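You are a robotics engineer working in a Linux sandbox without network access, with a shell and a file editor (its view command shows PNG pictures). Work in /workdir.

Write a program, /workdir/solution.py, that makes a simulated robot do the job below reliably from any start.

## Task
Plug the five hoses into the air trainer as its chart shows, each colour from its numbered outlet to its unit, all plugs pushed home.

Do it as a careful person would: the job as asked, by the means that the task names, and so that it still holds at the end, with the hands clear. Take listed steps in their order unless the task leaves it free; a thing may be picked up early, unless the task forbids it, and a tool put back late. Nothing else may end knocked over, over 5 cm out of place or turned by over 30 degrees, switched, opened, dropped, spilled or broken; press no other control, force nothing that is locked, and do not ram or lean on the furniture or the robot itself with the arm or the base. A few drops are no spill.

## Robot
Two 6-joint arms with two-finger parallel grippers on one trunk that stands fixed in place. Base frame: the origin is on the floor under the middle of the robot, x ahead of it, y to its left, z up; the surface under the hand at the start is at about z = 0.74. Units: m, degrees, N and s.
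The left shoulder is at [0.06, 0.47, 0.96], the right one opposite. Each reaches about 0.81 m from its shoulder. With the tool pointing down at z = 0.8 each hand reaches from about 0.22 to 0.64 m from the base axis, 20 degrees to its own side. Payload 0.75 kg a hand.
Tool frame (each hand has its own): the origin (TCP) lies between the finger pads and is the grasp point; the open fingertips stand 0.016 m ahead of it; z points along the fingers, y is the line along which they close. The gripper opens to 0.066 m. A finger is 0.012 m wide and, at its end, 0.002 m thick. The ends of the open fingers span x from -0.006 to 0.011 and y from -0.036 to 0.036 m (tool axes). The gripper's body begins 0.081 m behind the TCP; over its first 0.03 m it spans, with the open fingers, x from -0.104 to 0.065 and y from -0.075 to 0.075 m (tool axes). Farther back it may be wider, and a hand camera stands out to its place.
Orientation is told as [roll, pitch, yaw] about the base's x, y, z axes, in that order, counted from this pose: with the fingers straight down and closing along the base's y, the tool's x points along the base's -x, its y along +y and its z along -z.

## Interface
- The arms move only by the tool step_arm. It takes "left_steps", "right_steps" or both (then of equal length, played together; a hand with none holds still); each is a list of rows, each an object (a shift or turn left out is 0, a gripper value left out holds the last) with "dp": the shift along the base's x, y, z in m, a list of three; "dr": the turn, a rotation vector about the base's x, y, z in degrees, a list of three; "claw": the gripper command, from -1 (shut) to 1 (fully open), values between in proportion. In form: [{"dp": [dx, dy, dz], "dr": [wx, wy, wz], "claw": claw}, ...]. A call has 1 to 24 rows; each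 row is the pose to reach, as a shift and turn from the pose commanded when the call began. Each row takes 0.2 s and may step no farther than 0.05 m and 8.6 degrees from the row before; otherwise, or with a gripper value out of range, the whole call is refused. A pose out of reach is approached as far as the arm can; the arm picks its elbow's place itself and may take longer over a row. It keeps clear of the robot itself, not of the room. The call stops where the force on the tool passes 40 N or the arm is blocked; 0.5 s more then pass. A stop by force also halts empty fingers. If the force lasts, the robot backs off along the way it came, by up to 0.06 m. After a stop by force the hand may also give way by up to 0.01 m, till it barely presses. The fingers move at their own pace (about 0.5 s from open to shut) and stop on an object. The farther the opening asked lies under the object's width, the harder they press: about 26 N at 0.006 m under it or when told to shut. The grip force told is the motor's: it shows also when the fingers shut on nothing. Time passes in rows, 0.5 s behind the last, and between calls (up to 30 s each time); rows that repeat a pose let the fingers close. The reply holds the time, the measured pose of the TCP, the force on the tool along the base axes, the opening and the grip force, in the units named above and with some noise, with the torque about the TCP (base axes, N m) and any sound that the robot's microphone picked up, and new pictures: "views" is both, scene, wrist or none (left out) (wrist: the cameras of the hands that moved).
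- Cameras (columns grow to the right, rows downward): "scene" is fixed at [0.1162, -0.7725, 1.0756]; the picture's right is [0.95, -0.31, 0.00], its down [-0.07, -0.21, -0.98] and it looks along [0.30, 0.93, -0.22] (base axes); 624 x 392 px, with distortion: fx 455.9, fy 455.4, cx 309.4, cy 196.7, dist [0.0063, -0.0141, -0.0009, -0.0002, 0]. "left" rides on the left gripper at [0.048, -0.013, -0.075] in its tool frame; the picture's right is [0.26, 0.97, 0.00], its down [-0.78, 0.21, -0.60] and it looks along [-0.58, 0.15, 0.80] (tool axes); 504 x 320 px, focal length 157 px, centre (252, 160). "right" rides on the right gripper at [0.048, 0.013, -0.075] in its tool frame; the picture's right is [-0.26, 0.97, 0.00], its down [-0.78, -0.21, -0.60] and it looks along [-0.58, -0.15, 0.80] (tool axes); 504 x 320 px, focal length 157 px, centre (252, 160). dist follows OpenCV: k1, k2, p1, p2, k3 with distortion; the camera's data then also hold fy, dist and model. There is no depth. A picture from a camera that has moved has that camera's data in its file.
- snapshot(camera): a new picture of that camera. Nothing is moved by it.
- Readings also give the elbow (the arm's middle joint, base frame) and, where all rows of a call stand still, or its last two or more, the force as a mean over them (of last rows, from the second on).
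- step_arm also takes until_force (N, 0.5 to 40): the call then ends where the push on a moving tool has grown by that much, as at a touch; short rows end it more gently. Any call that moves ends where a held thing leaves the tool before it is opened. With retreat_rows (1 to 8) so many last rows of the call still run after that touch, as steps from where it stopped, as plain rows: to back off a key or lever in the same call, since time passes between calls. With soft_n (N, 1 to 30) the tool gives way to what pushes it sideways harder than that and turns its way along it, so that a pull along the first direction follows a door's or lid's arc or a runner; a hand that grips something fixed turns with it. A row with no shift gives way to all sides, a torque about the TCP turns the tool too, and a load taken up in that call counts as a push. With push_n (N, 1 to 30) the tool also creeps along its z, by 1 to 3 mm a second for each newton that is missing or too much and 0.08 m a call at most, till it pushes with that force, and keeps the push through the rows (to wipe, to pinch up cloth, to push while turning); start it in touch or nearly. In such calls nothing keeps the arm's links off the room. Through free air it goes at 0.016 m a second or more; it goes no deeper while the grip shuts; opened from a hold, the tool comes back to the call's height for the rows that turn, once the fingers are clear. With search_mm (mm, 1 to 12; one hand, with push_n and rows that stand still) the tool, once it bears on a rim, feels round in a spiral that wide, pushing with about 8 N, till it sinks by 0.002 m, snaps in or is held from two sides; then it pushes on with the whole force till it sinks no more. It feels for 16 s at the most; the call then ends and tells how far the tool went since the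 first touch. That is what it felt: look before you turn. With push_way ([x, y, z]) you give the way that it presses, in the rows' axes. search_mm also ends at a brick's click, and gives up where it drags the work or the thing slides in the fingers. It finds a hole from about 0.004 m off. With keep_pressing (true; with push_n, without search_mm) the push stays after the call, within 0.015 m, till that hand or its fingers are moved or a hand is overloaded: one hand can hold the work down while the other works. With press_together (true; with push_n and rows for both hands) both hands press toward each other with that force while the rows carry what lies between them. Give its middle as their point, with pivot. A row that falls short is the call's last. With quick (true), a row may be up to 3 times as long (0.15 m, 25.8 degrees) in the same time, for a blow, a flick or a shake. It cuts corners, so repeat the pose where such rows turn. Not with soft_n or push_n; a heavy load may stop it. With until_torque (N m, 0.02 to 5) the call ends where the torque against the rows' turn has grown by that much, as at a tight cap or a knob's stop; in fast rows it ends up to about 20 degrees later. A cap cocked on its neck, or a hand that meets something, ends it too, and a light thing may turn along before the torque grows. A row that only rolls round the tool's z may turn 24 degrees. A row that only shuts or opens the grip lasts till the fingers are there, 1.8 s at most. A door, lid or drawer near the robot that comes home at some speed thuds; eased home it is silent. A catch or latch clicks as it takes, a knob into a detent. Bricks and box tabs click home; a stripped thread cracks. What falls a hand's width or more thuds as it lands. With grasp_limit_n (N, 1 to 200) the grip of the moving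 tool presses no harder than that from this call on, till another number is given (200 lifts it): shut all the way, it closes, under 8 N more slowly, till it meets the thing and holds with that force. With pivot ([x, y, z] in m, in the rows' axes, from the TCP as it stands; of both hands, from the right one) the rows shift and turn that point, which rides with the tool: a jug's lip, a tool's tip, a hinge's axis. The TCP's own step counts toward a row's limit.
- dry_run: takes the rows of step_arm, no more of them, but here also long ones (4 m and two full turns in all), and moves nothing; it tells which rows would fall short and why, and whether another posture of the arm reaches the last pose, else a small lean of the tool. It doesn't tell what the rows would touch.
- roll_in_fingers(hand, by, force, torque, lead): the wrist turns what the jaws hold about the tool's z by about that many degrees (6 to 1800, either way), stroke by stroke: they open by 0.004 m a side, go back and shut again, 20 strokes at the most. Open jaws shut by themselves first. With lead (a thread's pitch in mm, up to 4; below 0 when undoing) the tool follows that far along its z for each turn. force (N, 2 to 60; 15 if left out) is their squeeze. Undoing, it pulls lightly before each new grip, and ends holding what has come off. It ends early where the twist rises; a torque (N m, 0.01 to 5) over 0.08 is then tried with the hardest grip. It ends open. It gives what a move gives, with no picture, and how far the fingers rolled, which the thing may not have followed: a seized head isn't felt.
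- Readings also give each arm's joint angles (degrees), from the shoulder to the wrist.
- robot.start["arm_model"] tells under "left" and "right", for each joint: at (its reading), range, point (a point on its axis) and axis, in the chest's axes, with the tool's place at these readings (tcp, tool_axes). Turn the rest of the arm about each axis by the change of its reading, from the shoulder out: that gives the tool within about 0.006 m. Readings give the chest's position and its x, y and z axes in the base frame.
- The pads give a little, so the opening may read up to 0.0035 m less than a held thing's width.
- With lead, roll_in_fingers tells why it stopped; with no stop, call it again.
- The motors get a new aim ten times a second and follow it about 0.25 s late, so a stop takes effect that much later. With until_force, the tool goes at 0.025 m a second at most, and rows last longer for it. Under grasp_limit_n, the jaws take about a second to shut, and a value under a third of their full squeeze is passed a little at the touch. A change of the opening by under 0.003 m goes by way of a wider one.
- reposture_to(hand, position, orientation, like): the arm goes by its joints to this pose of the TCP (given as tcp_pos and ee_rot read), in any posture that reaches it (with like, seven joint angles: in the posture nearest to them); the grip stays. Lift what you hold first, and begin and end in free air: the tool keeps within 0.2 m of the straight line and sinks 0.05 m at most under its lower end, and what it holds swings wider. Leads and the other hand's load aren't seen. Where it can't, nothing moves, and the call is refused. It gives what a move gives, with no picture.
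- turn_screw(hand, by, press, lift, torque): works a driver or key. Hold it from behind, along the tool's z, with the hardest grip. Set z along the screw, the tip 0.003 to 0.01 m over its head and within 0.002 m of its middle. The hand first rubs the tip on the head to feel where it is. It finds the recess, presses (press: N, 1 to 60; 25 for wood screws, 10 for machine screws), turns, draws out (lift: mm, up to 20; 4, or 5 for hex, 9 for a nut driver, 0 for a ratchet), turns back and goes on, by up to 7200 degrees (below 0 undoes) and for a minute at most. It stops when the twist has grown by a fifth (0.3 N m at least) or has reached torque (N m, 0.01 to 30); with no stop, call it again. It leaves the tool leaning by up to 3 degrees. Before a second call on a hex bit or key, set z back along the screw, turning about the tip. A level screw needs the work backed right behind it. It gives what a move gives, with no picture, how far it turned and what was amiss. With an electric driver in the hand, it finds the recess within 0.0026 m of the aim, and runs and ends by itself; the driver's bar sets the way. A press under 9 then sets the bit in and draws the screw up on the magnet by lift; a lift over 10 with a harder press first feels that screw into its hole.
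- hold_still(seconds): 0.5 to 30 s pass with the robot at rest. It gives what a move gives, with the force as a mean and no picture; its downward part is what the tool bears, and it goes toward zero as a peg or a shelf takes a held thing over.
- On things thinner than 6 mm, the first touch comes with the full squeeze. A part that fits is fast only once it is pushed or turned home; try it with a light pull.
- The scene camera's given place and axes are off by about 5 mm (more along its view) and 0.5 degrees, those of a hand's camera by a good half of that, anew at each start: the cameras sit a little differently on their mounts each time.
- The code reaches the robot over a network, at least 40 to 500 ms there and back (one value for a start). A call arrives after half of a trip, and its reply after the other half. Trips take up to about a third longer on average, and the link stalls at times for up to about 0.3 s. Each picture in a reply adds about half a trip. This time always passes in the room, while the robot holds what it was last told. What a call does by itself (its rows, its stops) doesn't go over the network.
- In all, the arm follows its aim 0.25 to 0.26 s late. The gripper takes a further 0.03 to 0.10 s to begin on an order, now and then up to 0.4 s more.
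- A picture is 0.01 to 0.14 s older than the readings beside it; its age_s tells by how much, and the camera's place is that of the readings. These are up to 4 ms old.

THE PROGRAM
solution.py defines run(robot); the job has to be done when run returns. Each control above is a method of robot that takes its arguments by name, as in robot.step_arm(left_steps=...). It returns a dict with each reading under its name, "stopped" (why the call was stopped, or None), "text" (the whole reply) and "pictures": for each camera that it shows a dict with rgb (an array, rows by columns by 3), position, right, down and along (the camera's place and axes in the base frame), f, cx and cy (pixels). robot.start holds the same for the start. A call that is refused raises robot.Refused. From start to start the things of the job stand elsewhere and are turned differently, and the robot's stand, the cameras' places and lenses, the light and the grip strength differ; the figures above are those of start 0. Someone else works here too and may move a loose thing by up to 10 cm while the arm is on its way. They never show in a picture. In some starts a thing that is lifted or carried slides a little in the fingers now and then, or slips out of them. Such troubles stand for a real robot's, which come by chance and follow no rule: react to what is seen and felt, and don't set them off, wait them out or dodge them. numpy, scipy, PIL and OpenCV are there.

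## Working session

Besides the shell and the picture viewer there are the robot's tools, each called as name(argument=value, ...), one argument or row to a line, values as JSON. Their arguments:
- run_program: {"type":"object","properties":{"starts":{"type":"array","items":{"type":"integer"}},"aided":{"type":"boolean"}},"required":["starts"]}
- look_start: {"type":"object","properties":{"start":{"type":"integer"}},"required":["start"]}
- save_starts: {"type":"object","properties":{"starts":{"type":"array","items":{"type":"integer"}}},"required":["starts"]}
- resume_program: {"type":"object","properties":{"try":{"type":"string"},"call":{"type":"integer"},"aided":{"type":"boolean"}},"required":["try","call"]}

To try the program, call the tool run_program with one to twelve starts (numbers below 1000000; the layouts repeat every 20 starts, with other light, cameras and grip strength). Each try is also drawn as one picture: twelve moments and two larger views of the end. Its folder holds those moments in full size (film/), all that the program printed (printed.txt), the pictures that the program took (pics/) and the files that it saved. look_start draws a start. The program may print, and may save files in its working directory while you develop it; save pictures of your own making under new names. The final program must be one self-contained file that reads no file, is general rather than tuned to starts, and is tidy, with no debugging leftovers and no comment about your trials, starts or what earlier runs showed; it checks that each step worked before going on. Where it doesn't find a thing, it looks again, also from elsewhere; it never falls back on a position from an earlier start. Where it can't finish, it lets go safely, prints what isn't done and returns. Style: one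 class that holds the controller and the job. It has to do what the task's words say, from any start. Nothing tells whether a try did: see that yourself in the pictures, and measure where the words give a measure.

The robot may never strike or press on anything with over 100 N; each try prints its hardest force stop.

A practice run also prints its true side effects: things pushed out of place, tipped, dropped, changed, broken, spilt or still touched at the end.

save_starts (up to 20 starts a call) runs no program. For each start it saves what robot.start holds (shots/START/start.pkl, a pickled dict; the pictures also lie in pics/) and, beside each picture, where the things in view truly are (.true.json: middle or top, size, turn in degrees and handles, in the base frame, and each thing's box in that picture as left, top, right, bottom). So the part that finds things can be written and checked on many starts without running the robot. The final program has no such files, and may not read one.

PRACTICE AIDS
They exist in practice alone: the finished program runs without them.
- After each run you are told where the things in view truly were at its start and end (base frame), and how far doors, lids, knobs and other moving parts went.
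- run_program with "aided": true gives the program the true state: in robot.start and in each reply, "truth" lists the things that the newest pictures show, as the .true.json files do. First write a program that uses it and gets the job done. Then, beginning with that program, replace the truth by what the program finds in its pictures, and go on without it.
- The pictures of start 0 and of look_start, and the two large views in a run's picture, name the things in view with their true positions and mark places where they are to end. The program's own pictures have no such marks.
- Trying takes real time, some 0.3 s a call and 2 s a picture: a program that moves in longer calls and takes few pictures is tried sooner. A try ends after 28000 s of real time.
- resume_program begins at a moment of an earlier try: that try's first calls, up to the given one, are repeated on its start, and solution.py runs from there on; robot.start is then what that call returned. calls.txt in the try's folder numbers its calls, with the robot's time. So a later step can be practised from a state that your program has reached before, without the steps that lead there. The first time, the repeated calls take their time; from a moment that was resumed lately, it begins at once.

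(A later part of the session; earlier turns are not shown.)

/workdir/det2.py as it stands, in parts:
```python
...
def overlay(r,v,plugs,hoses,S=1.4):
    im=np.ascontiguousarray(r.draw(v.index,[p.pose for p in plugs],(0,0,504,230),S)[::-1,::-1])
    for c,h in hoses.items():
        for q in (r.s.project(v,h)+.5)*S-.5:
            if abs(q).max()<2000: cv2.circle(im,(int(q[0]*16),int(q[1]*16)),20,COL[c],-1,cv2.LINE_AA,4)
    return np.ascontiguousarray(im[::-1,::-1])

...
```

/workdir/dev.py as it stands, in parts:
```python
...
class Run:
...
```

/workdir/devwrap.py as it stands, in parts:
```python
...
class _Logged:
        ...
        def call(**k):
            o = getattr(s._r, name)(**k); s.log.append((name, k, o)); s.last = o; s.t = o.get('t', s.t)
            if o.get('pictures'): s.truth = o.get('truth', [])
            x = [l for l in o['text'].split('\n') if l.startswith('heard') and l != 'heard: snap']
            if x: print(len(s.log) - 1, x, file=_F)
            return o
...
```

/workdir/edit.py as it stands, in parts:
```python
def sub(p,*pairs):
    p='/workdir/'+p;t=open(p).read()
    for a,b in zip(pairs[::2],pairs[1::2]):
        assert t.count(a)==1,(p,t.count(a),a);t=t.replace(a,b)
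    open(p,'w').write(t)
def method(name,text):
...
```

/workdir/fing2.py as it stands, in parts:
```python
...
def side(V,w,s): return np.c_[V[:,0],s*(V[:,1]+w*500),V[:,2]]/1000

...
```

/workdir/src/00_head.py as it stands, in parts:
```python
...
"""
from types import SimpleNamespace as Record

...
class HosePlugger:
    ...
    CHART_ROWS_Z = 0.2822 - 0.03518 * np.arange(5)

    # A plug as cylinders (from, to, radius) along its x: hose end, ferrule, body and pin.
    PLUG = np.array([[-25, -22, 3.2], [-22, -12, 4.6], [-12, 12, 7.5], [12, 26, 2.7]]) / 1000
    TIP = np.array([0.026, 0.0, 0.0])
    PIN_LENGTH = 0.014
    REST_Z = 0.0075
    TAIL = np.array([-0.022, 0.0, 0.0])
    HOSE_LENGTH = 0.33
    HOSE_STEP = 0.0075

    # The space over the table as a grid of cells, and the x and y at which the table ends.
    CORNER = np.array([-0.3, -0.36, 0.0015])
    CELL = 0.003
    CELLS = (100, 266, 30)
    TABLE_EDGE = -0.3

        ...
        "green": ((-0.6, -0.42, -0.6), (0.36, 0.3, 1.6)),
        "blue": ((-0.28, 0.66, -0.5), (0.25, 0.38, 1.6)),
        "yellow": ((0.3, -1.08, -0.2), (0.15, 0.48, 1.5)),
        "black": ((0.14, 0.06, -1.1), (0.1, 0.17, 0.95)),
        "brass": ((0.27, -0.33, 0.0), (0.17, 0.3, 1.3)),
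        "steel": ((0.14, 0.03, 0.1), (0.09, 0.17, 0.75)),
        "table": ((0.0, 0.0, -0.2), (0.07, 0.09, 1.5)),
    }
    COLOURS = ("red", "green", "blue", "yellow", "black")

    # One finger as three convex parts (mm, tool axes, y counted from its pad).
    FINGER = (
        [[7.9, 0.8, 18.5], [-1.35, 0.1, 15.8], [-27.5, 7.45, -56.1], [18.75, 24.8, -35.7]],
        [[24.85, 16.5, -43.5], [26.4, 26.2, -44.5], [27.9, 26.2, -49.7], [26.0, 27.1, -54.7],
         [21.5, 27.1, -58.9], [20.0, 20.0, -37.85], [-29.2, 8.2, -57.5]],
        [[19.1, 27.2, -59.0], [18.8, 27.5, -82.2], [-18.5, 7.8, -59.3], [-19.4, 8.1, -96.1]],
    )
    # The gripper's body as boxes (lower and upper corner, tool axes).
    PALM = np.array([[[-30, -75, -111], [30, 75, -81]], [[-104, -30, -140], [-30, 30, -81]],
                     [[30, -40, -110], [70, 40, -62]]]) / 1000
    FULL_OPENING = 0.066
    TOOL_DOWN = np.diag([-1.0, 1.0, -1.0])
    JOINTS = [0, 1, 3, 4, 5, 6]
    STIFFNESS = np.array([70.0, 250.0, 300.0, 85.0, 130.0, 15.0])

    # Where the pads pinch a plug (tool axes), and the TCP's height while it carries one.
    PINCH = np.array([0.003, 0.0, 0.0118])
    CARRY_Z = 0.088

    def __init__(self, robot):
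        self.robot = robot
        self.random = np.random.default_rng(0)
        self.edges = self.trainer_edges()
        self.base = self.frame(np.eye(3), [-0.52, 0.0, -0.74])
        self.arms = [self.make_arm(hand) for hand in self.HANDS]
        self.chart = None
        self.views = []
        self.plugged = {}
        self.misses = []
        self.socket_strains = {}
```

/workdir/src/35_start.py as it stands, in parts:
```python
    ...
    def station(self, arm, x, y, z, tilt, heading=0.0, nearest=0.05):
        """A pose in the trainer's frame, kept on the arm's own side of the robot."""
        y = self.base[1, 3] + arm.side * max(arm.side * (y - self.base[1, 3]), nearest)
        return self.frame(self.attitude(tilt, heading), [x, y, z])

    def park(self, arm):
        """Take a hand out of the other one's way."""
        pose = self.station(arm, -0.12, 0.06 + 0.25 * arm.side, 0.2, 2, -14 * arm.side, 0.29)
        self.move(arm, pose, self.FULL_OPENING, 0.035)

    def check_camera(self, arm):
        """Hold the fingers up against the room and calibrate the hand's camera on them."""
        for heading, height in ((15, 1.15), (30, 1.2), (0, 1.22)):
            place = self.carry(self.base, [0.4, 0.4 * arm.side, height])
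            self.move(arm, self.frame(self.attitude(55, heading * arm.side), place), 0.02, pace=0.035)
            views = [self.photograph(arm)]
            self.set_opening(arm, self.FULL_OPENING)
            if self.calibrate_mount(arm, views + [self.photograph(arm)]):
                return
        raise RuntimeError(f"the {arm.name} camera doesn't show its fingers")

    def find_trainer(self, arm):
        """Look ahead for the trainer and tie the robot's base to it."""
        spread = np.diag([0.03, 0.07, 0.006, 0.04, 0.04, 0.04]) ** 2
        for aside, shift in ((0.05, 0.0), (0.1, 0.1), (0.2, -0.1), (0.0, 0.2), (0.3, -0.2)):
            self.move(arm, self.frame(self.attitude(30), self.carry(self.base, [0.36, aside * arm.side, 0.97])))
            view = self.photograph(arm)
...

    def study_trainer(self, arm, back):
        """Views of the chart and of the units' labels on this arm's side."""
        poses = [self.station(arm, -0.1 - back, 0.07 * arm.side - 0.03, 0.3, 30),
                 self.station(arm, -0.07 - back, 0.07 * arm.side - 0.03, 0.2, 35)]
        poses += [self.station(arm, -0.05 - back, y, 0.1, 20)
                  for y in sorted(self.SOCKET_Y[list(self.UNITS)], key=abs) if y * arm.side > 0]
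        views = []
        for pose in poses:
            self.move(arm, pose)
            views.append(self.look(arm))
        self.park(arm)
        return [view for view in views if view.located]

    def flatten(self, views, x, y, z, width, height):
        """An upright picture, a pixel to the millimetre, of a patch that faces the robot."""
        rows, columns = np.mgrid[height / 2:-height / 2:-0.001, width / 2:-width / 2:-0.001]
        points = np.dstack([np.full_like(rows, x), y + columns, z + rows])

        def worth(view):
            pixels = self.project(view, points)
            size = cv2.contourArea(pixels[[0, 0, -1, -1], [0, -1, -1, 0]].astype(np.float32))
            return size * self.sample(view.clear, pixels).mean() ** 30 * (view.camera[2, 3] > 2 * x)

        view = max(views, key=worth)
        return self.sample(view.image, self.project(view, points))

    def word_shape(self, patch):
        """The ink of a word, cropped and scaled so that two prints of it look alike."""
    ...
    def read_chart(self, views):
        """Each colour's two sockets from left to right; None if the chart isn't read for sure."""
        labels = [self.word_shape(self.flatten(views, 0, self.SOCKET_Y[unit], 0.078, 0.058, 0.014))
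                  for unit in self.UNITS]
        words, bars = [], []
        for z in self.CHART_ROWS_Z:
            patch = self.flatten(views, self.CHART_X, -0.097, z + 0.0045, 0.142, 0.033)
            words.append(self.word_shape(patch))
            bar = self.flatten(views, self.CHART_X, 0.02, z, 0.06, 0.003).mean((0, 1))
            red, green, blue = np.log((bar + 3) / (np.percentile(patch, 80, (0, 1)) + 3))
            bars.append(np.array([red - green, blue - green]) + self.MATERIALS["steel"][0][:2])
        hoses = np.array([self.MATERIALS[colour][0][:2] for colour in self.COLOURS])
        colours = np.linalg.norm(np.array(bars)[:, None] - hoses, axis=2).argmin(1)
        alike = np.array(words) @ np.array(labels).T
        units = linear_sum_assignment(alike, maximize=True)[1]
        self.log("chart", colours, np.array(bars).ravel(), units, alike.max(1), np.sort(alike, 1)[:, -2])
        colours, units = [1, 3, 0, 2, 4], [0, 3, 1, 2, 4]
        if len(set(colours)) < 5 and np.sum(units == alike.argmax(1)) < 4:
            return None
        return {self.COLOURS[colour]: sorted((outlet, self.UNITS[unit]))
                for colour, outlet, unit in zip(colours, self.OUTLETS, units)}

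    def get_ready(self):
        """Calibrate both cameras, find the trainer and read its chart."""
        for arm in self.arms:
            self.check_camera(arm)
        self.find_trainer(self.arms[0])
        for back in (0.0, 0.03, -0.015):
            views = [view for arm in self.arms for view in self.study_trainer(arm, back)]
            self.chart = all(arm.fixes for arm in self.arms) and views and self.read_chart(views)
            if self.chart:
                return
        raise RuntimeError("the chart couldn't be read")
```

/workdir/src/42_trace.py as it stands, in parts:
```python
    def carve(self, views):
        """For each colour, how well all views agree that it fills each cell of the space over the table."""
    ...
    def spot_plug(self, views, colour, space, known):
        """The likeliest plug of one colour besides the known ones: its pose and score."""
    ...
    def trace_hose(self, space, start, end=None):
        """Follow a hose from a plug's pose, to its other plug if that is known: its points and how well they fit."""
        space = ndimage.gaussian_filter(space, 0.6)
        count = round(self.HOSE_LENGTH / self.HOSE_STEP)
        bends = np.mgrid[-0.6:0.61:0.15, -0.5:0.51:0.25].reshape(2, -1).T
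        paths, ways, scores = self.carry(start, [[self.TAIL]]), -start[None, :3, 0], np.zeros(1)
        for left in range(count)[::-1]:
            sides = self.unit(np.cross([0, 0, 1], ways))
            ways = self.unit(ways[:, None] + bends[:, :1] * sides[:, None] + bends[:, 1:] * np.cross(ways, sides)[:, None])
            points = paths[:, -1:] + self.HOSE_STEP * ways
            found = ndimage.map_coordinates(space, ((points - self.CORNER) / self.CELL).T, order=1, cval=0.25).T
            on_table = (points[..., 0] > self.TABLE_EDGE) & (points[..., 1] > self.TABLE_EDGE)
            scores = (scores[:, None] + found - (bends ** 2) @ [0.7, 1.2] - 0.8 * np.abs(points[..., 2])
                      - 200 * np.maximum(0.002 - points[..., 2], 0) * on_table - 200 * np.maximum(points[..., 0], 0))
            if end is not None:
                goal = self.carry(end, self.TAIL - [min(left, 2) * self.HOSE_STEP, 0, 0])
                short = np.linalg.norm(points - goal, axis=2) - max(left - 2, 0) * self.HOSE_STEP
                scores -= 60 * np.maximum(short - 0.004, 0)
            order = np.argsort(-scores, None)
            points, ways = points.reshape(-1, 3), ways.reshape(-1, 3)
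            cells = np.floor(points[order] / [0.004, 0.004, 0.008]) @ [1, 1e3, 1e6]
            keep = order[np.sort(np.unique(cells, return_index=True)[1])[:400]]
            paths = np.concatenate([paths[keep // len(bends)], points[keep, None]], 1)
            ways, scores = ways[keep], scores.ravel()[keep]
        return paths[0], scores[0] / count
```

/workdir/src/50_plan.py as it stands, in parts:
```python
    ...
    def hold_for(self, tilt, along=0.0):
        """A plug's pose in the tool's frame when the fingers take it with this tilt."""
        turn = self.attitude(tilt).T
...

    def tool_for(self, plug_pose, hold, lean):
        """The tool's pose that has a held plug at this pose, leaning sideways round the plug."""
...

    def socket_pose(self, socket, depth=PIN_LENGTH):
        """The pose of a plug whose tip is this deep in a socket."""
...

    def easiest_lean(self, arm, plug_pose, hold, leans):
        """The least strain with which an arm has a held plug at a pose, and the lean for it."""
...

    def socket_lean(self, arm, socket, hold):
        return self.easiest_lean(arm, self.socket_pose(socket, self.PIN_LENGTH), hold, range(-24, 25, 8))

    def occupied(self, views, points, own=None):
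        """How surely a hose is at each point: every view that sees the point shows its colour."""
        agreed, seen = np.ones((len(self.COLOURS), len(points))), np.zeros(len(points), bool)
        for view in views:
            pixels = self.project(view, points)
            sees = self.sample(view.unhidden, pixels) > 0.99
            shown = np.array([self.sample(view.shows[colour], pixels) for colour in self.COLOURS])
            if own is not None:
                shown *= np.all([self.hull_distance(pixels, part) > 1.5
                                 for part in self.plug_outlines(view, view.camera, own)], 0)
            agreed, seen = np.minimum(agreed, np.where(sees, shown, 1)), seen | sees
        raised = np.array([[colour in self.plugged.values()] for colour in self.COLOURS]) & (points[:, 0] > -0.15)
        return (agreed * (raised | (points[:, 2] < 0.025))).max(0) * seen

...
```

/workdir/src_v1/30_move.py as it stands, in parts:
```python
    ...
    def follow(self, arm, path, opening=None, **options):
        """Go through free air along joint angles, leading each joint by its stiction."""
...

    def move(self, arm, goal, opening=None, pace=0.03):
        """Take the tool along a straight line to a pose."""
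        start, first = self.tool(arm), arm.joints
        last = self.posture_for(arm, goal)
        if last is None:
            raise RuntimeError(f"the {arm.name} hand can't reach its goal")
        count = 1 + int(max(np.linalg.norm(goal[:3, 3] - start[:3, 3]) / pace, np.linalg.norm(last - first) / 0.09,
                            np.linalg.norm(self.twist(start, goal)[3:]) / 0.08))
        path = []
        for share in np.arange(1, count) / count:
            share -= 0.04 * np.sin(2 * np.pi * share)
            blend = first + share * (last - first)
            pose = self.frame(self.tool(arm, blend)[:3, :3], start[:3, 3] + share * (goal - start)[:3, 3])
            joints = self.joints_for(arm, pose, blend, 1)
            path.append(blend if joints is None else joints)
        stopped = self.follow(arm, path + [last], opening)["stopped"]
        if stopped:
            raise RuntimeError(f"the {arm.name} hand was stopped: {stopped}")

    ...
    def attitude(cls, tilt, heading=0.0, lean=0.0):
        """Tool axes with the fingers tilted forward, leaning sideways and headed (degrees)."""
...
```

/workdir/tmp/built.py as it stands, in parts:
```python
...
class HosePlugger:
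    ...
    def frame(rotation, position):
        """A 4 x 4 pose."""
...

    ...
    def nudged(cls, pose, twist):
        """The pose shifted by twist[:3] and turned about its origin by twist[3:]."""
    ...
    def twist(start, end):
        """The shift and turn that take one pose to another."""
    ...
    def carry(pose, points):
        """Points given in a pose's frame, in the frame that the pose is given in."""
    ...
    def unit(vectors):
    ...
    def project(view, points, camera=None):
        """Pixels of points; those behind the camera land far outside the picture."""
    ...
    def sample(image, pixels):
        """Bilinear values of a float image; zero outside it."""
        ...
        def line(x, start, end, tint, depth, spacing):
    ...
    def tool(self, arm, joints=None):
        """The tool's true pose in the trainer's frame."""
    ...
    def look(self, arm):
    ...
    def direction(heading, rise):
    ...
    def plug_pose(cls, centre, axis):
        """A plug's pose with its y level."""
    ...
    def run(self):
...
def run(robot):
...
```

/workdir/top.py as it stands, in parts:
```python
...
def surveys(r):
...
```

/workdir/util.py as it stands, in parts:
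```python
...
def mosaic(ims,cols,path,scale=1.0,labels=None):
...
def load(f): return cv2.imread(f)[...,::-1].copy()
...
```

View /workdir/tmp/m.png

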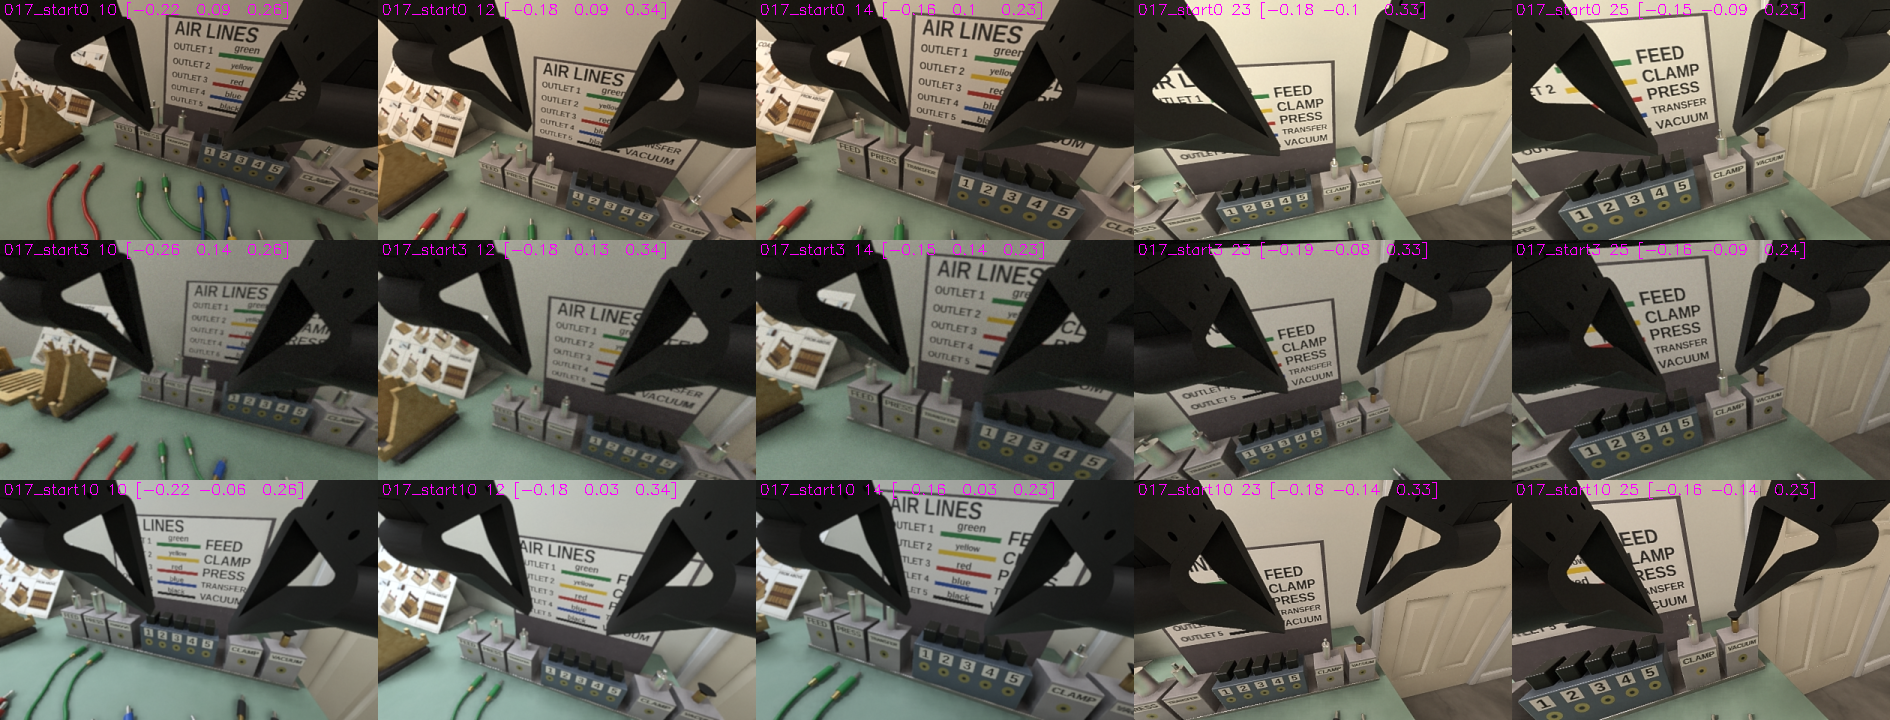

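```bash
cd /workdir; cat > seat1.py <<'E'
from dev import *
import re
for n in sys.argv[1:]:
    r=Run(n);o=list(r.views.values())[-1]['origin'];hist={}
    for i,(name,k,out) in enumerate(r.log):
        for t in out.get('truth',[]) if out.get('pictures') else []:
            c=o+t['centre']
            if 'plug' in t['name'] and c[0]>-.02 and abs(c[2]-.048)<.003:
                s=np.abs(H.SOCKET_Y-c[1]).argmin();h=hist.setdefault(s,[]);x=round(c[0]*1000,1)
                if not h or h[-1][1]!=x: h.append((i,x))
    pushes=[(int(l.split()[0]),l) for l in open(r.dir+'/dev.txt') if 'push' in l and 'True' in l]
    out=[]
    for s,h in hist.items():
        p=[l for i,l in pushes if i<h[0][0]]
        out.append('%d:F%s>%s'%(s,p[-1].split()[2] if p else '-',','.join('%g'%x for i,x in h)))
    print(n,' '.join(out))
E
python seat1.py 017_start{0,1,3,4,8,10,11,19}; grep -A12 "TAKE" runs/017_start3/dev.txt | sed -n 1,16p; python - <<'E'
import pickle
log=pickle.load(open('/workdir/runs/017_start3/log.pkl','rb'))[0]
print([t for t in log[-1][2]['truth'] if 'plug' in t['name'] or 'hose' in t['name']][:3])
E
```

```text
017_start0 9:F17>-10 7:F15>-10 8:F15>-10 4:F13>-10,-12 2:F15>-10,-11 6:F13>-10,-11 0:F17>-10 3:F17>-10,-11,-12 5:F15>-10 1:F15>-16
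017_start1 7:F15>-10 8:F13>-10 4:F15>-10 6:F13>-10 2:F15>-10 3:F11>-10 0:F13>-10 5:F11>-11 1:F13>-10
017_start3 9:F15>-10 7:F17>-10 8:F15>-10 4:F15>-10,-11 6:F13>-10 2:F11>-11 3:F15>-10 0:F13>-10 5:F11>-10
017_start4 9:F15>-10 7:F15>-10 8:F17>-10 4:F11>-10 6:F13>-10 2:F17>-10,-11 5:F13>-10 1:F13>-10 3:F11>-10 0:F13>-10
017_start8 9:F13>-10 7:F13>-11 8:F13>-10 4:F17>-10 6:F15>-10 2:F15>-10 3:F5>-10 5:F13>-10 1:F15>-10
017_start10 9:F11>-10 7:F13>-10 8:F17>-10 4:F15>-10 6:F11>-10 2:F13>-10 5:F15>-10 1:F17>-10,-11 0:F15>-10
017_start11 9:F15>-10 7:F15>-10 8:F17>-10 4:F15>-10 6:F15>-10 2:F15>-10 3:F15>-10,-11,-12 5:F13>-11 0:F17>-10 1:F15>-10
017_start19 9:F15>-10 7:F17>-10 8:F13>-10 4:F15>-10 6:F13>-10 2:F13>-10 5:F13>-10 1:F15>-10 0:F15>-10
42 TAKE black 9 9 right
45 again (-101.8 -222.0 7.5 h22 p0) 0.87 (-103.9 -222.2 7.2 h21 p-3) true(-103.9 -221.7 7.1 h17 p0)
50   at clutter 1.0 0 0.03 [-0.59 -1.79  0.96]
57 hold (-37.5 -231.4 48.4 h0 p-0) (-34.7 -231.4 48.7 h-0 p2) true(-34.0 -231.0 47.9 h-1 p2) like 0.14
61   aimed 24 [-1.52 -0.48 -0.13]
62     push 1 [   1.04 -231.73   48.03] [-3.27 -1.34  0.58] False 
63     push 3 [   2.68 -231.59   48.23] [-5.48 -0.23  0.79] False 
64     push 5 [   4.41 -231.81   47.99] [-7.76 -0.25  0.72] False 
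65     push 7 [   6.13 -232.02   48.21] [-6.92  0.25 -1.83] False 
66     push 9 [   7.43 -231.89   47.88] [-10.11   0.94  -0.71] False 
67     push 11 [   9.05 -231.54   47.81] [-13.58  -0.55   0.38] False 
68     push 13 [  10.16 -231.89   47.86] [-13.86  -0.16   0.53] False 
69     push 15 [  12.4  -231.79   47.98] [-12.13   0.34  -1.61] True 
--
86 TAKE black 7 7 right
89 again (-89.2 -130.9 7.5 h41 p0) 0.89 (-91.3 -132.8 7.2 h40 p-1) true(-91.5 -132.3 8.0 h37 p0)
[{'name': 'green trainer hose', 'centre': [0.451, 0.082, 0.777], 'corners': [[0.466, 0.176, 0.78], [0.423, 0.023, 0.773], [0.517, -0.029, 0.788], [0.517, 0.199, 0.788]], 'top_z': 0.788}, {'name': 'green hose plug', 'centre': [0.54, 0.2, 0.788], 'size': [0.015, 0.015, 0.048], 'yaw': -88.0, 'tilt': 90, 'foot_top_z': [0.779, 0.797]}, {'name': 'green hose plug', 'centre': [0.54, -0.03, 0.788], 'size': [0.015, 0.015, 0.048], 'yaw': -92.0, 'tilt': 90, 'foot_top_z': [0.778, 0.798]}]
```

```bash
cd /workdir; cp -r src src_v2; cat > tmp/e.py <<'E'
import sys;sys.path.insert(0,'/workdir')
from edit import *
sub('src/00_head.py','HOSE_LENGTH = 0.33','HOSE_LENGTH = 0.36',
'''        self.views = []
        self.plugged = {}
''','''        self.views = []
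        self.plugs = []
        self.hoses = {}
        self.plugged = {}
''')
method('park','''
    def park(self, arm):
        """Take a hand out of the other one's way."""
        pose = self.station(arm, -0.12, 0.06 + 0.25 * arm.side, 0.2, 2, -14 * arm.side, 0.29)
        self.move(arm, pose, self.FULL_OPENING, 0.035)

    def within_reach(self, arm, pose):
        """The pose itself or, if the arm can't take it, the first on the way to an easy one."""
        easy = self.station(arm, -0.15, np.clip(pose[1, 3], -0.25, 0.3), 0.16, 10, nearest=0.15)
        poses = (self.nudged(pose, share * self.twist(pose, easy)) for share in np.arange(0, 1, 0.05))
        return next((near for near in poses if self.strain(arm, near) < 6), easy)

    def look_at(self, arm, target, offset, tilt):
        """A view from about this offset, turned so that the target shows between the open fingers."""
        target = np.add(target, [0, -0.18 * arm.side * np.linalg.norm(offset), 0])
        place = self.station(arm, *(target + offset), tilt, nearest=0.02)[:3, 3]
        heading = np.degrees(np.arctan2(target[1] - place[1], max(target[0] - place[0], 0.05)))
        pose = self.frame(self.attitude(tilt, np.clip(heading, -40, 40)), place)
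        self.move(arm, self.within_reach(arm, pose), self.FULL_OPENING)
        return self.look(arm)
''')
method('study_trainer','''
    def study_trainer(self, arm, shift):
        """Views of the chart and of the units' labels on this arm's side."""
        views = [self.look_at(arm, [self.CHART_X, y, 0.21], np.add(offset, shift), tilt) for y, offset, tilt in (
            (0.03, [-0.22, 0, 0.09], 30), (-0.097, [-0.22, 0, 0.07], 30), (0.07 * arm.side - 0.03, [-0.19, 0, 0], 35))]
        views += [self.look_at(arm, [0, y, 0.078], np.add([-0.05, 0, 0.022], shift), 20)
                  for y in sorted(self.SOCKET_Y[list(self.UNITS)], key=abs) if y * arm.side > 0]
        self.park(arm)
        return [view for view in views if view.located]
''')
method('flatten','''
    def flatten(self, views, x, y, z, width, height):
        """An upright picture, a pixel to the millimetre, of a patch that faces the robot."""
        rows, columns = np.mgrid[height / 2:-height / 2:-0.001, width / 2:-width / 2:-0.001]
        points = np.dstack([np.full_like(rows, x), y + columns, z + rows])

        def worth(view):
            pixels = self.project(view, points)
            size = cv2.contourArea(pixels[[0, 0, -1, -1], [0, -1, -1, 0]].astype(np.float32))
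            return size * self.sample(view.clear, pixels).mean() ** 100

        view = max((view for view in views if view.camera[2, 3] > 0.2 or x < self.CHART_X), key=worth)
        return self.sample(view.image, self.project(view, points))
''')
sub('src/35_start.py','''            patch = self.flatten(views, self.CHART_X, -0.097, z + 0.0045, 0.142, 0.033)
            words.append(self.word_shape(patch))
            bar = self.flatten(views, self.CHART_X, 0.02, z, 0.06, 0.003).mean((0, 1))
            red, green, blue = np.log((bar + 3) / (np.percentile(patch, 80, (0, 1)) + 3))
''','''            words.append(self.word_shape(self.flatten(views, self.CHART_X, -0.097, z + 0.0045, 0.142, 0.033)))
            bar = self.flatten(views, self.CHART_X, 0.04, z, 0.04, 0.03) + 3
            red, green, blue = np.log(np.median(bar[14:17], (0, 1)) / np.percentile(bar, 90, (0, 1)))
''','''        colours, units = [1, 3, 0, 2, 4], [0, 3, 1, 2, 4]
        if len(set(colours)) < 5 and np.sum(units == alike.argmax(1)) < 4:
''','''        if len(set(colours)) < 5 or np.sum((units == alike.argmax(1)) & (alike.max(1) > 0.45)) < 4:
''','''        for back in (0.0, 0.03, -0.015):
            views = [view for arm in self.arms for view in self.study_trainer(arm, back)]
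            self.chart = all(arm.fixes for arm in self.arms) and views and self.read_chart(views)
''','''        for shift in ([0, 0, 0], [-0.025, 0.01, 0.01], [0.01, -0.01, 0.02]):
            views = [view for arm in self.arms for view in self.study_trainer(arm, shift)]
            self.chart = len(views) > 7 and self.read_chart(views)
''')
sub('src/30_move.py','def move(self, arm, goal, opening=None, pace=0.03):','def move(self, arm, goal, opening=None, pace=0.03, **options):',
'self.follow(arm, path + [last], opening)["stopped"]','self.follow(arm, path + [last], opening, **options)["stopped"]')
sub('src/42_trace.py','''        space = ndimage.gaussian_filter(space, 0.6)
''','''        space = ndimage.gaussian_filter(space, 0.6)
        space[-8:] = 0
''','''        return paths[0], scores[0] / count
''','''        support = ndimage.map_coordinates(space, ((paths[0] - self.CORNER) / self.CELL).T, order=1)
        return np.c_[paths[0], support], scores[0] / count

    def study(self, views):
        """Work out from views where the loose plugs lie and how the hoses run."""
        self.views, self.plugs, self.hoses = views, [], {}
        for colour, space in self.carve(views).items():
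            ends = [Record(pose=self.socket_pose(socket), score=None)
                    for socket in self.chart[colour] if socket in self.plugged]
            while len(ends) < 2:
                pose, score = self.spot_plug(views, colour, space, [end.pose for end in ends])
                ends.append(Record(pose=pose, score=score))
            first, second = ends
            if first.score is not None and first.score < self.SEEN:
                continue
            hose, fit = self.trace_hose(space, first.pose, second.pose)
            if second.score is not None and second.score < 0.55:
                free, free_fit = self.trace_hose(space, first.pose)
                self.log("  doubt", colour, self.show(second.pose), "%.2f fit %.2f free %.2f" % (second.score, fit, free_fit), free[-1])
                if second.score - 2 * max(free_fit - fit, 0) < self.SEEN:
                    axis = self.unit((free[-1] - free[-4])[:3] * [1, 1, 0])
                    hose, second.score = free, 0.0
                    second.pose = self.plug_pose(free[-1, :3] - self.TAIL[0] * axis, axis)
            self.hoses[colour] = hose
            self.plugs += [Record(colour=colour, pose=end.pose, score=end.score, hose=points, fit=fit, twin=twin.pose)
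                           for end, twin, points in ((first, second, hose), (second, first, hose[::-1]))
                           if end.score is not None]
''','''        """Follow a hose from a plug's pose, to its other plug if that is known: its points and how well they fit."""
''','''        """Follow a hose from one plug, to the other if that is known: rows of x, y, z and support, and a score."""
''')
sub('src/00_head.py','''    COLOURS = ("red", "green", "blue", "yellow", "black")
''','''    COLOURS = ("red", "green", "blue", "yellow", "black")
    SEEN = 0.25
''')
E
python tmp/e.py
python - <<'E'
t=open('/workdir/src/50_plan.py').read()
t=t[:t.index('    def occupied')].replace("self.socket_pose(socket, self.PIN_LENGTH)","self.socket_pose(socket)")
t+='''    def socket_strain(self, arm, socket, tilt):
        key = arm.name, socket, tilt
        if key not in self.socket_strains:
            self.socket_strains[key] = self.socket_lean(arm, socket, self.hold_for(tilt))[0]
        return self.socket_strains[key]

    def arm_for(self, y):
        """The arm on whose side a place lies."""
        return max(self.arms, key=lambda arm: arm.side * (y - self.base[1, 3]))

    def obstacles(self, plug, spared=slice(0)):
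        """Balls (x, y, z, radius, give) for the other plugs and the hoses, less a stretch of the plug's own."""
        spots = np.array([[-18, 0, 0, 4.6], [-6, 0, 0, 7.5], [0, 0, 0, 7.5], [6, 0, 0, 7.5], [22, 0, 0, 3]]) / 1000
        poses = [(self.socket_pose(socket), 0.0003) for socket in self.plugged]
        poses += [(other.pose, 0.008) for other in self.plugs if other is not plug]
        balls = [np.c_[self.carry(pose, spots[:, :3]), spots[:, 3], np.full(len(spots), give)] for pose, give in poses]
        for colour, hose in self.hoses.items():
            points = (np.delete(plug.hose, spared, 0) if colour == plug.colour else hose)[:, :3]
            free = np.linalg.norm(points[:, None] - self.anchors(colour), axis=2).min(1, initial=1)
            give = np.interp(free, [0, 0.02, 0.06], [0.0005, 0.003, 0.015])
            balls.append(np.c_[points, np.full(len(points), self.PLUG[0, 2]), give])
        return np.vstack(balls)

    def anchors(self, colour):
        """The points at which seated plugs hold a hose."""
        return np.reshape([self.carry(self.socket_pose(socket), self.TAIL)
                           for socket in self.chart[colour] if socket in self.plugged], (-1, 3))

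    @staticmethod
    def hindrance(pose, opening, balls):
        """How much the fingers would catch or push aside on coming down to a pose."""
        x, y, z = ((balls[:, :3] - pose[:3, 3]) @ pose[:3, :3]).T
        radius, give = balls[:, 3:].T
        height = np.maximum(0.017 - z, 0)
        inside = np.array([x + 0.003, 0.009 - x, opening / 2 + 0.002 - np.abs(y)]) + radius
        caught = np.clip((inside.min(0) + 0.003) / 0.006, 0, 1) ** 2
        pushed = np.maximum((inside + np.outer([0.36, 0.28, 0.44], height)).min(0) + 0.001, 0) / give
        reached = np.clip((0.017 - z + radius) / 0.004, 0, 1)
        return 8 * (caught * reached).max() + (pushed * reached).max()

    def lying(self, plug):
        """Where to aim for a plug: rather too low and too level than otherwise."""
        x, y, z = plug.pose[:3, 3]
        return self.plug_pose([x, y, max(z - 0.002, self.REST_Z)], self.unit(plug.pose[:3, 0] * [1, 1, 0.5]))

    def best_grip(self, grips, arms, extra):
        """The cheapest grip, with the arm for it; extra(arm, grip) is a further cost."""
        best, strains = Record(cost=25.0, arm=None), {}
        for grip in sorted(grips, key=lambda grip: grip.cost):
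            for arm in arms:
                if grip.cost < best.cost and arm.side * (grip.pose[1, 3] - self.base[1, 3]) > -0.13:
                    cost, key = grip.cost + extra(arm, grip), (arm.name, grip.pose.tobytes())
                    if cost < best.cost and key not in strains:
                        strains[key] = self.strain(arm, grip.pose)
                        if strains[key] < np.inf:
                            strains[key] += 0.2 * self.strain(arm, self.backed(grip.pose, self.APPROACH))
                    if cost + strains.get(key, 0) < best.cost:
                        best = Record(**{**vars(grip), "arm": arm, "cost": cost + strains[key]})
        return best if best.arm else None

    def plan_grip(self, plug, arms):
        """The best grip on a plug; its socket is None if that hand can only bring it nearer."""
        balls, lying, grips = self.obstacles(plug), self.lying(plug), []
        for tilt, lean, along in product((26, 20, 33, 40, 10, -5, -20), range(-16, 17, 8), (0, -0.003, 0.003)):
            pose = self.tool_for(lying, self.hold_for(tilt, along), lean)
            cost, opening = min((self.hindrance(pose, opening, balls) + 60 * (0.03 - opening), opening)
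                                for opening in (0.03, 0.025, 0.021))
            cost += 0.03 * abs(tilt - 26) + 0.3 * (lean / 16) ** 2 + 150 * abs(along)
            grips.append(Record(plug=plug, pose=pose, opening=opening, tilt=tilt, cost=cost, pull=None))

        def onward(arm, grip):
            strain = self.socket_strain(arm, plug.socket, grip.tilt)
            return strain if strain < 2.5 else self.DETOUR

        grip = self.best_grip(grips, arms, onward)
        if grip:
            grip.socket = plug.socket if onward(grip.arm, grip) < self.DETOUR else None
        return grip

    def awkwardness(self, plug, centres):
        """What speaks against a plug lying at each of these places until it is taken."""
        balls = self.obstacles(plug, slice(36))
        gaps = np.linalg.norm(centres[:, None, :2] - balls[:, :2], axis=2).min(1)
        outside = np.maximum([-0.22, -0.25] - centres[:, :2], centres[:, :2] - [-0.1, 0.37])
        return 4 * np.clip((0.04 - gaps) / 0.03, 0, 1) + 80 * np.maximum(outside, 0).sum(1)

    def plan_pull(self, plug, index):
        """The best way to pull at one point of a plug's hose: its cost and the shift."""
        point, behind = plug.hose[index, :3], index * self.HOSE_STEP
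        headings, lengths = np.mgrid[0.25:1.76:0.125, 0.04:0.121:0.02].reshape(2, -1)
        pulls = self.direction(np.pi * headings, 0 * headings) * lengths[:, None]
        ends = point + pulls
        apart = (ends - plug.pose[:3, 3]) * [1, 1, 0]
        towed = np.maximum(np.linalg.norm(apart, axis=1) - behind + self.TAIL[0], 0)
        costs = (self.awkwardness(plug, plug.pose[:3, 3] + towed[:, None] * self.unit(apart)) + 8 * lengths
                 + 100 * np.maximum(0.04 - towed, 0) + 1 + self.unit(apart)[:, 0]
                 + 500 * np.maximum(np.maximum([-0.27, -0.28] - ends[:, :2], ends[:, :2] - [-0.08, 0.38]), 0).sum(1))
        tracks = (point + np.linspace(0, 1, 9)[:, None, None] * pulls)[..., None, :2]
        for colour, hose in self.hoses.items():
            span = np.linalg.norm(ends[:, None] - self.anchors(colour), axis=2).sum(1)
            if colour == plug.colour:
                costs += 200 * np.maximum(span + behind + 0.04 - self.HOSE_LENGTH, 0)
            else:
                met = np.linalg.norm(tracks - hose[:, :2], axis=3).min((0, 2)) < 0.012
                costs += met * (0.7 + 200 * np.maximum(span + 0.04 - self.HOSE_LENGTH, 0))
        return costs.min(), pulls[costs.argmin()]

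    def plan_tug(self, plug, arms):
        """The best grip on the hose of a plug that can't be taken, to draw it into the open."""
        grips = []
        for index in range(2, 28):
            x, y, z, support = plug.hose[index]
            if support < 0.3 or min(x, y) < self.TABLE_EDGE + 0.01:
                continue
            pull_cost, pull = self.plan_pull(plug, index)
            balls = self.obstacles(plug, slice(index - 2, index + 3))
            axis = self.unit((plug.hose[index - 2] - plug.hose[index + 2])[:3] * [1, 1, 0])
            for way, tilt, lean in product((axis, -axis), (30, 15, 0, -15), (-12, 0, 12)):
                if way[0] > -0.4:
                    lying = self.plug_pose([x, y, max(z - 0.005, 0.0055)], way)
                    pose = self.tool_for(lying, self.hold_for(tilt, 0.003), lean)
                    cost = (self.DETOUR - support + pull_cost + self.hindrance(pose, 0.02, balls)
                            + 0.05 * index + 0.02 * abs(tilt - 15) + 0.05 * abs(lean))
                    grips.append(Record(plug=plug, pose=pose, opening=0.02, cost=cost + self.bad_luck(pose), pull=pull))
        grips = sorted(grips, key=lambda grip: grip.cost)[:150]
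        return self.best_grip(grips, arms, lambda arm, grip: self.strain(arm, self.nudged(grip.pose, grip.pull)))

    def bad_luck(self, pose):
        """A cost for the grips that have failed near this pose."""
        return 3 * sum(np.linalg.norm(place - pose[:3, 3]) < 0.015 for place in self.misses)

    def socket_for(self, plug):
        """The free socket of a plug's colour, or of two the one that leaves its hose untwisted."""
        free = [socket for socket in self.chart[plug.colour] if socket not in self.plugged]
        x, y = (plug.hose[:, :2] - plug.hose[:, :2].mean(0)).T
        winding = np.sum(x * np.roll(y, -1) - y * np.roll(x, -1))
        self.log("  winding", plug.colour, "%.4f fit %.2f" % (winding, plug.fit), np.cross((plug.pose + plug.twin)[:3, 0], (plug.pose - plug.twin)[:3, 3])[2].round(3), np.diff(np.unwrap(np.arctan2(np.diff(y), np.diff(x)))).sum().round(1)) if len(free) > 1 else 0
        on_left = np.cross((plug.pose + plug.twin)[:3, 0], (plug.pose - plug.twin)[:3, 3])[2] > 0
        return free[0 if on_left else -1]

    def drawback(self, plug):
        """What speaks against plugging this plug in before the others."""
        sockets = self.chart[plug.colour]
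        if any(socket in self.plugged for socket in sockets):
            return -10.0
        outward = (self.SOCKET_Y[plug.socket] - plug.pose[1, 3]) * (1 if plug.socket == sockets[0] else -1)
        cost = np.interp(outward, [-0.055, 0, 0.06, 0.2], [14, 7, 0.5, 0])
        left, right = self.SOCKET_Y[sockets]
        for x, y in (other.pose[:2, 3] for other in self.plugs if other.colour != plug.colour):
            cost += 1.5 * (right - 0.02 < y < left + 0.02 and x > -0.18)
            cost += 4 * (min(abs(y - left), abs(y - right)) < 0.045 and x > -0.075)
        return cost

    def choose(self):
        """The grip to take next, on a plug or on its hose; None if there is none."""
        best, least = None, np.inf
        for plug in self.plugs:
            plug.socket = self.socket_for(plug)
        for plug in sorted(self.plugs, key=self.drawback):
            rank = self.drawback(plug) + 2 * (1 - plug.score)
            if plug.score and rank < least:
                grip = self.plan_grip(plug, self.arms)
                self.log(" ", plug.colour, plug.socket, self.show(plug.pose), "score %.2f drawback %.1f" % (plug.score, self.drawback(plug)), grip and "%s t%d o%.3f s%s cost %.1f" % (grip.arm.name, grip.tilt, grip.opening, grip.socket, grip.cost))
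                if grip and rank + grip.cost + self.bad_luck(grip.pose) < least:
                    best, least = grip, rank + grip.cost + self.bad_luck(grip.pose)
            if rank + self.DETOUR + 1 < least:
                grip = self.plan_tug(plug, self.arms)
                self.log("  tug", plug.colour, grip and "%s at %s by %s cost %.1f" % (grip.arm.name, grip.pose[:3, 3] * 1000, grip.pull * 1000, grip.cost))
                if grip and rank + grip.cost + 1 < least:
                    best, least = grip, rank + grip.cost + 1
        return best

    def resting_place(self, grip, hold):
        """Where and with what lean to lay a plug so that the hand nearest to its socket can take it well."""
        plug, taker = grip.plug, self.arm_for(self.SOCKET_Y[grip.plug.socket])
        middle = self.tool(grip.arm)[1, 3] if taker is grip.arm else self.base[1, 3] + 0.025 * taker.side
        centres = np.mgrid[-0.2:-0.09:0.02, -0.06:0.061:0.02, 0:1].reshape(3, -1).T + [0, middle, self.REST_Z]
        spans = np.linalg.norm(centres[:, None] - self.anchors(plug.colour), axis=2).sum(1)
        costs = (self.awkwardness(plug, centres) + np.abs(centres[:, :2] - [-0.14, middle]) @ [5, 10]
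                 + 100 * np.maximum(spans - 0.25, 0))
        places = []
        for index in np.argsort(costs)[:25]:
            heading = np.clip(3 * (centres[index, 1] - plug.twin[1, 3]), -0.5, 0.5)
            pose = self.plug_pose(centres[index], self.direction(heading, 0))
            strain, lean = self.easiest_lean(grip.arm, pose, hold, (-16, 0, 16))
            strain += min(self.easiest_lean(taker, pose, self.hold_for(33), (-16, 0, 16))[0], 9)
            places.append((costs[index] + strain, pose, lean))
        return min(places, key=lambda place: place[0])[1:]
'''
open('/workdir/src/50_plan.py','w').write(t)
import sys;sys.path.insert(0,'/workdir')
from edit import *
sub('src/00_head.py','from types import','from itertools import product\nfrom types import','''    CARRY_Z = 0.088
''','''    CARRY_Z = 0.088
    APPROACH = 0.065
    DETOUR = 4.0
''')
E
cat > pl2.py <<'E'
"pl2.py RUN start:call[:views] -> study + choose offline, overlay"
from det2 import *
def controller(r):
    s=H(Record(start=r.log[0][2]));s.base[:3,3]=list(r.views.values())[-1]['origin'];s.log=lambda *a,**k:print('  ',*a) if VERB else None
    s.show=lambda T:'(%.0f %.0f %.0f h%.0f)'%(*T[:3,3]*1000,np.degrees(np.arctan2(T[1,0],T[0,0])));s.truth=lambda T:''
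    s.chart=dict(green=[0,3],red=[1,5],blue=[2,6],yellow=[4,8],black=[7,9]);r.s=s;return s
VERB=os.environ.get('V')
def drawgrip(r,v,im,g,S=1.4):
    s=r.s;im=np.ascontiguousarray(im[::-1,::-1]);f=lambda p:tuple(np.clip((s.project(v,np.array([p]))[0]+.5)*S,-9999,9999).astype(int))
    for sg in(-1,1): cv2.line(im,f(s.carry(g.pose,[-.003,sg*g.opening/2,.012])),f(s.carry(g.pose,[.009,sg*g.opening/2,.012])),(255,128,0),2)
    if g.pull is not None: cv2.arrowedLine(im,f(s.carry(g.pose,s.PINCH)),f(s.carry(g.pose,s.PINCH)+g.pull),(255,128,0),2)
    return np.ascontiguousarray(im[::-1,::-1])
if __name__=='__main__':
  np.set_printoptions(precision=2);ims=[];L=[];R={}
  for a in sys.argv[2:]:
    n,k,ks=(a+':').split(':')[:3]
    if n not in R: R={n:Run(sys.argv[1]+'_start'+n)};controller(R[n])
    r=R[n];s=r.s;I=[x for x in surveys(r) if x[0]<=int(k)][-1];V=[r.view(i) for i in I];s.plugged=V[0].plugged
    t0=time.time();s.study(V);t1=time.time();g=s.choose()
    print(a,'%.1fs %.1fs'%(t1-t0,time.time()-t1),g and (g.plug.colour,g.plug.socket,g.arm.name,'cost %.1f'%g.cost,getattr(g,'socket','tug'),s.show(g.plug.pose)))
    for j in ks:
        im=overlay(r,V[int(j)],s.plugs,{c:h[:,:3] for c,h in s.hoses.items()});ims.append(drawgrip(r,V[int(j)],im,g) if g else im);L.append('%s %d'%(n,I[int(j)]))
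  if ims: mosaic(ims,2,'tmp/m.png',1,L)
E
V=1 python pl2.py 017 1:9999:34 8:9999:13 10:9999:01 19:9999:02 1:50 10:50 11:50
```

```text
     doubt black (-9 -189 64 h13) 0.43 fit 0.18 free 0.36 [-0.03 -0.01  0.01  0.41]Traceback (most recent call last):
  File "/workdir/pl2.py", line 19, in <module>
    t0=time.time();s.study(V);t1=time.time();g=s.choose()
                                               ~~~~~~~~^^
  File "/workdir/tmp/built.py", line 1115, in choose
    grip = self.plan_tug(plug, self.arms)
  File "/workdir/tmp/built.py", line 1074, in plan_tug
    return self.best_grip(grips, arms, lambda arm, grip: self.strain(arm, self.nudged(grip.pose, grip.pull)))
           ~~~~~~~~~~~~~~^^^^^^^^^^^^^^^^^^^^^^^^^^^^^^^^^^^^^^^^^^^^^^^^^^^^^^^^^^^^^^^^^^^^^^^^^^^^^^^^^^^^
  File "/workdir/tmp/built.py", line 1004, in best_grip
    strains[key] += 0.2 * self.strain(arm, self.backed(grip.pose, self.APPROACH))
                                           ^^^^^^^^^^^
AttributeError: 'HosePlugger' object has no attribute 'backed'
```

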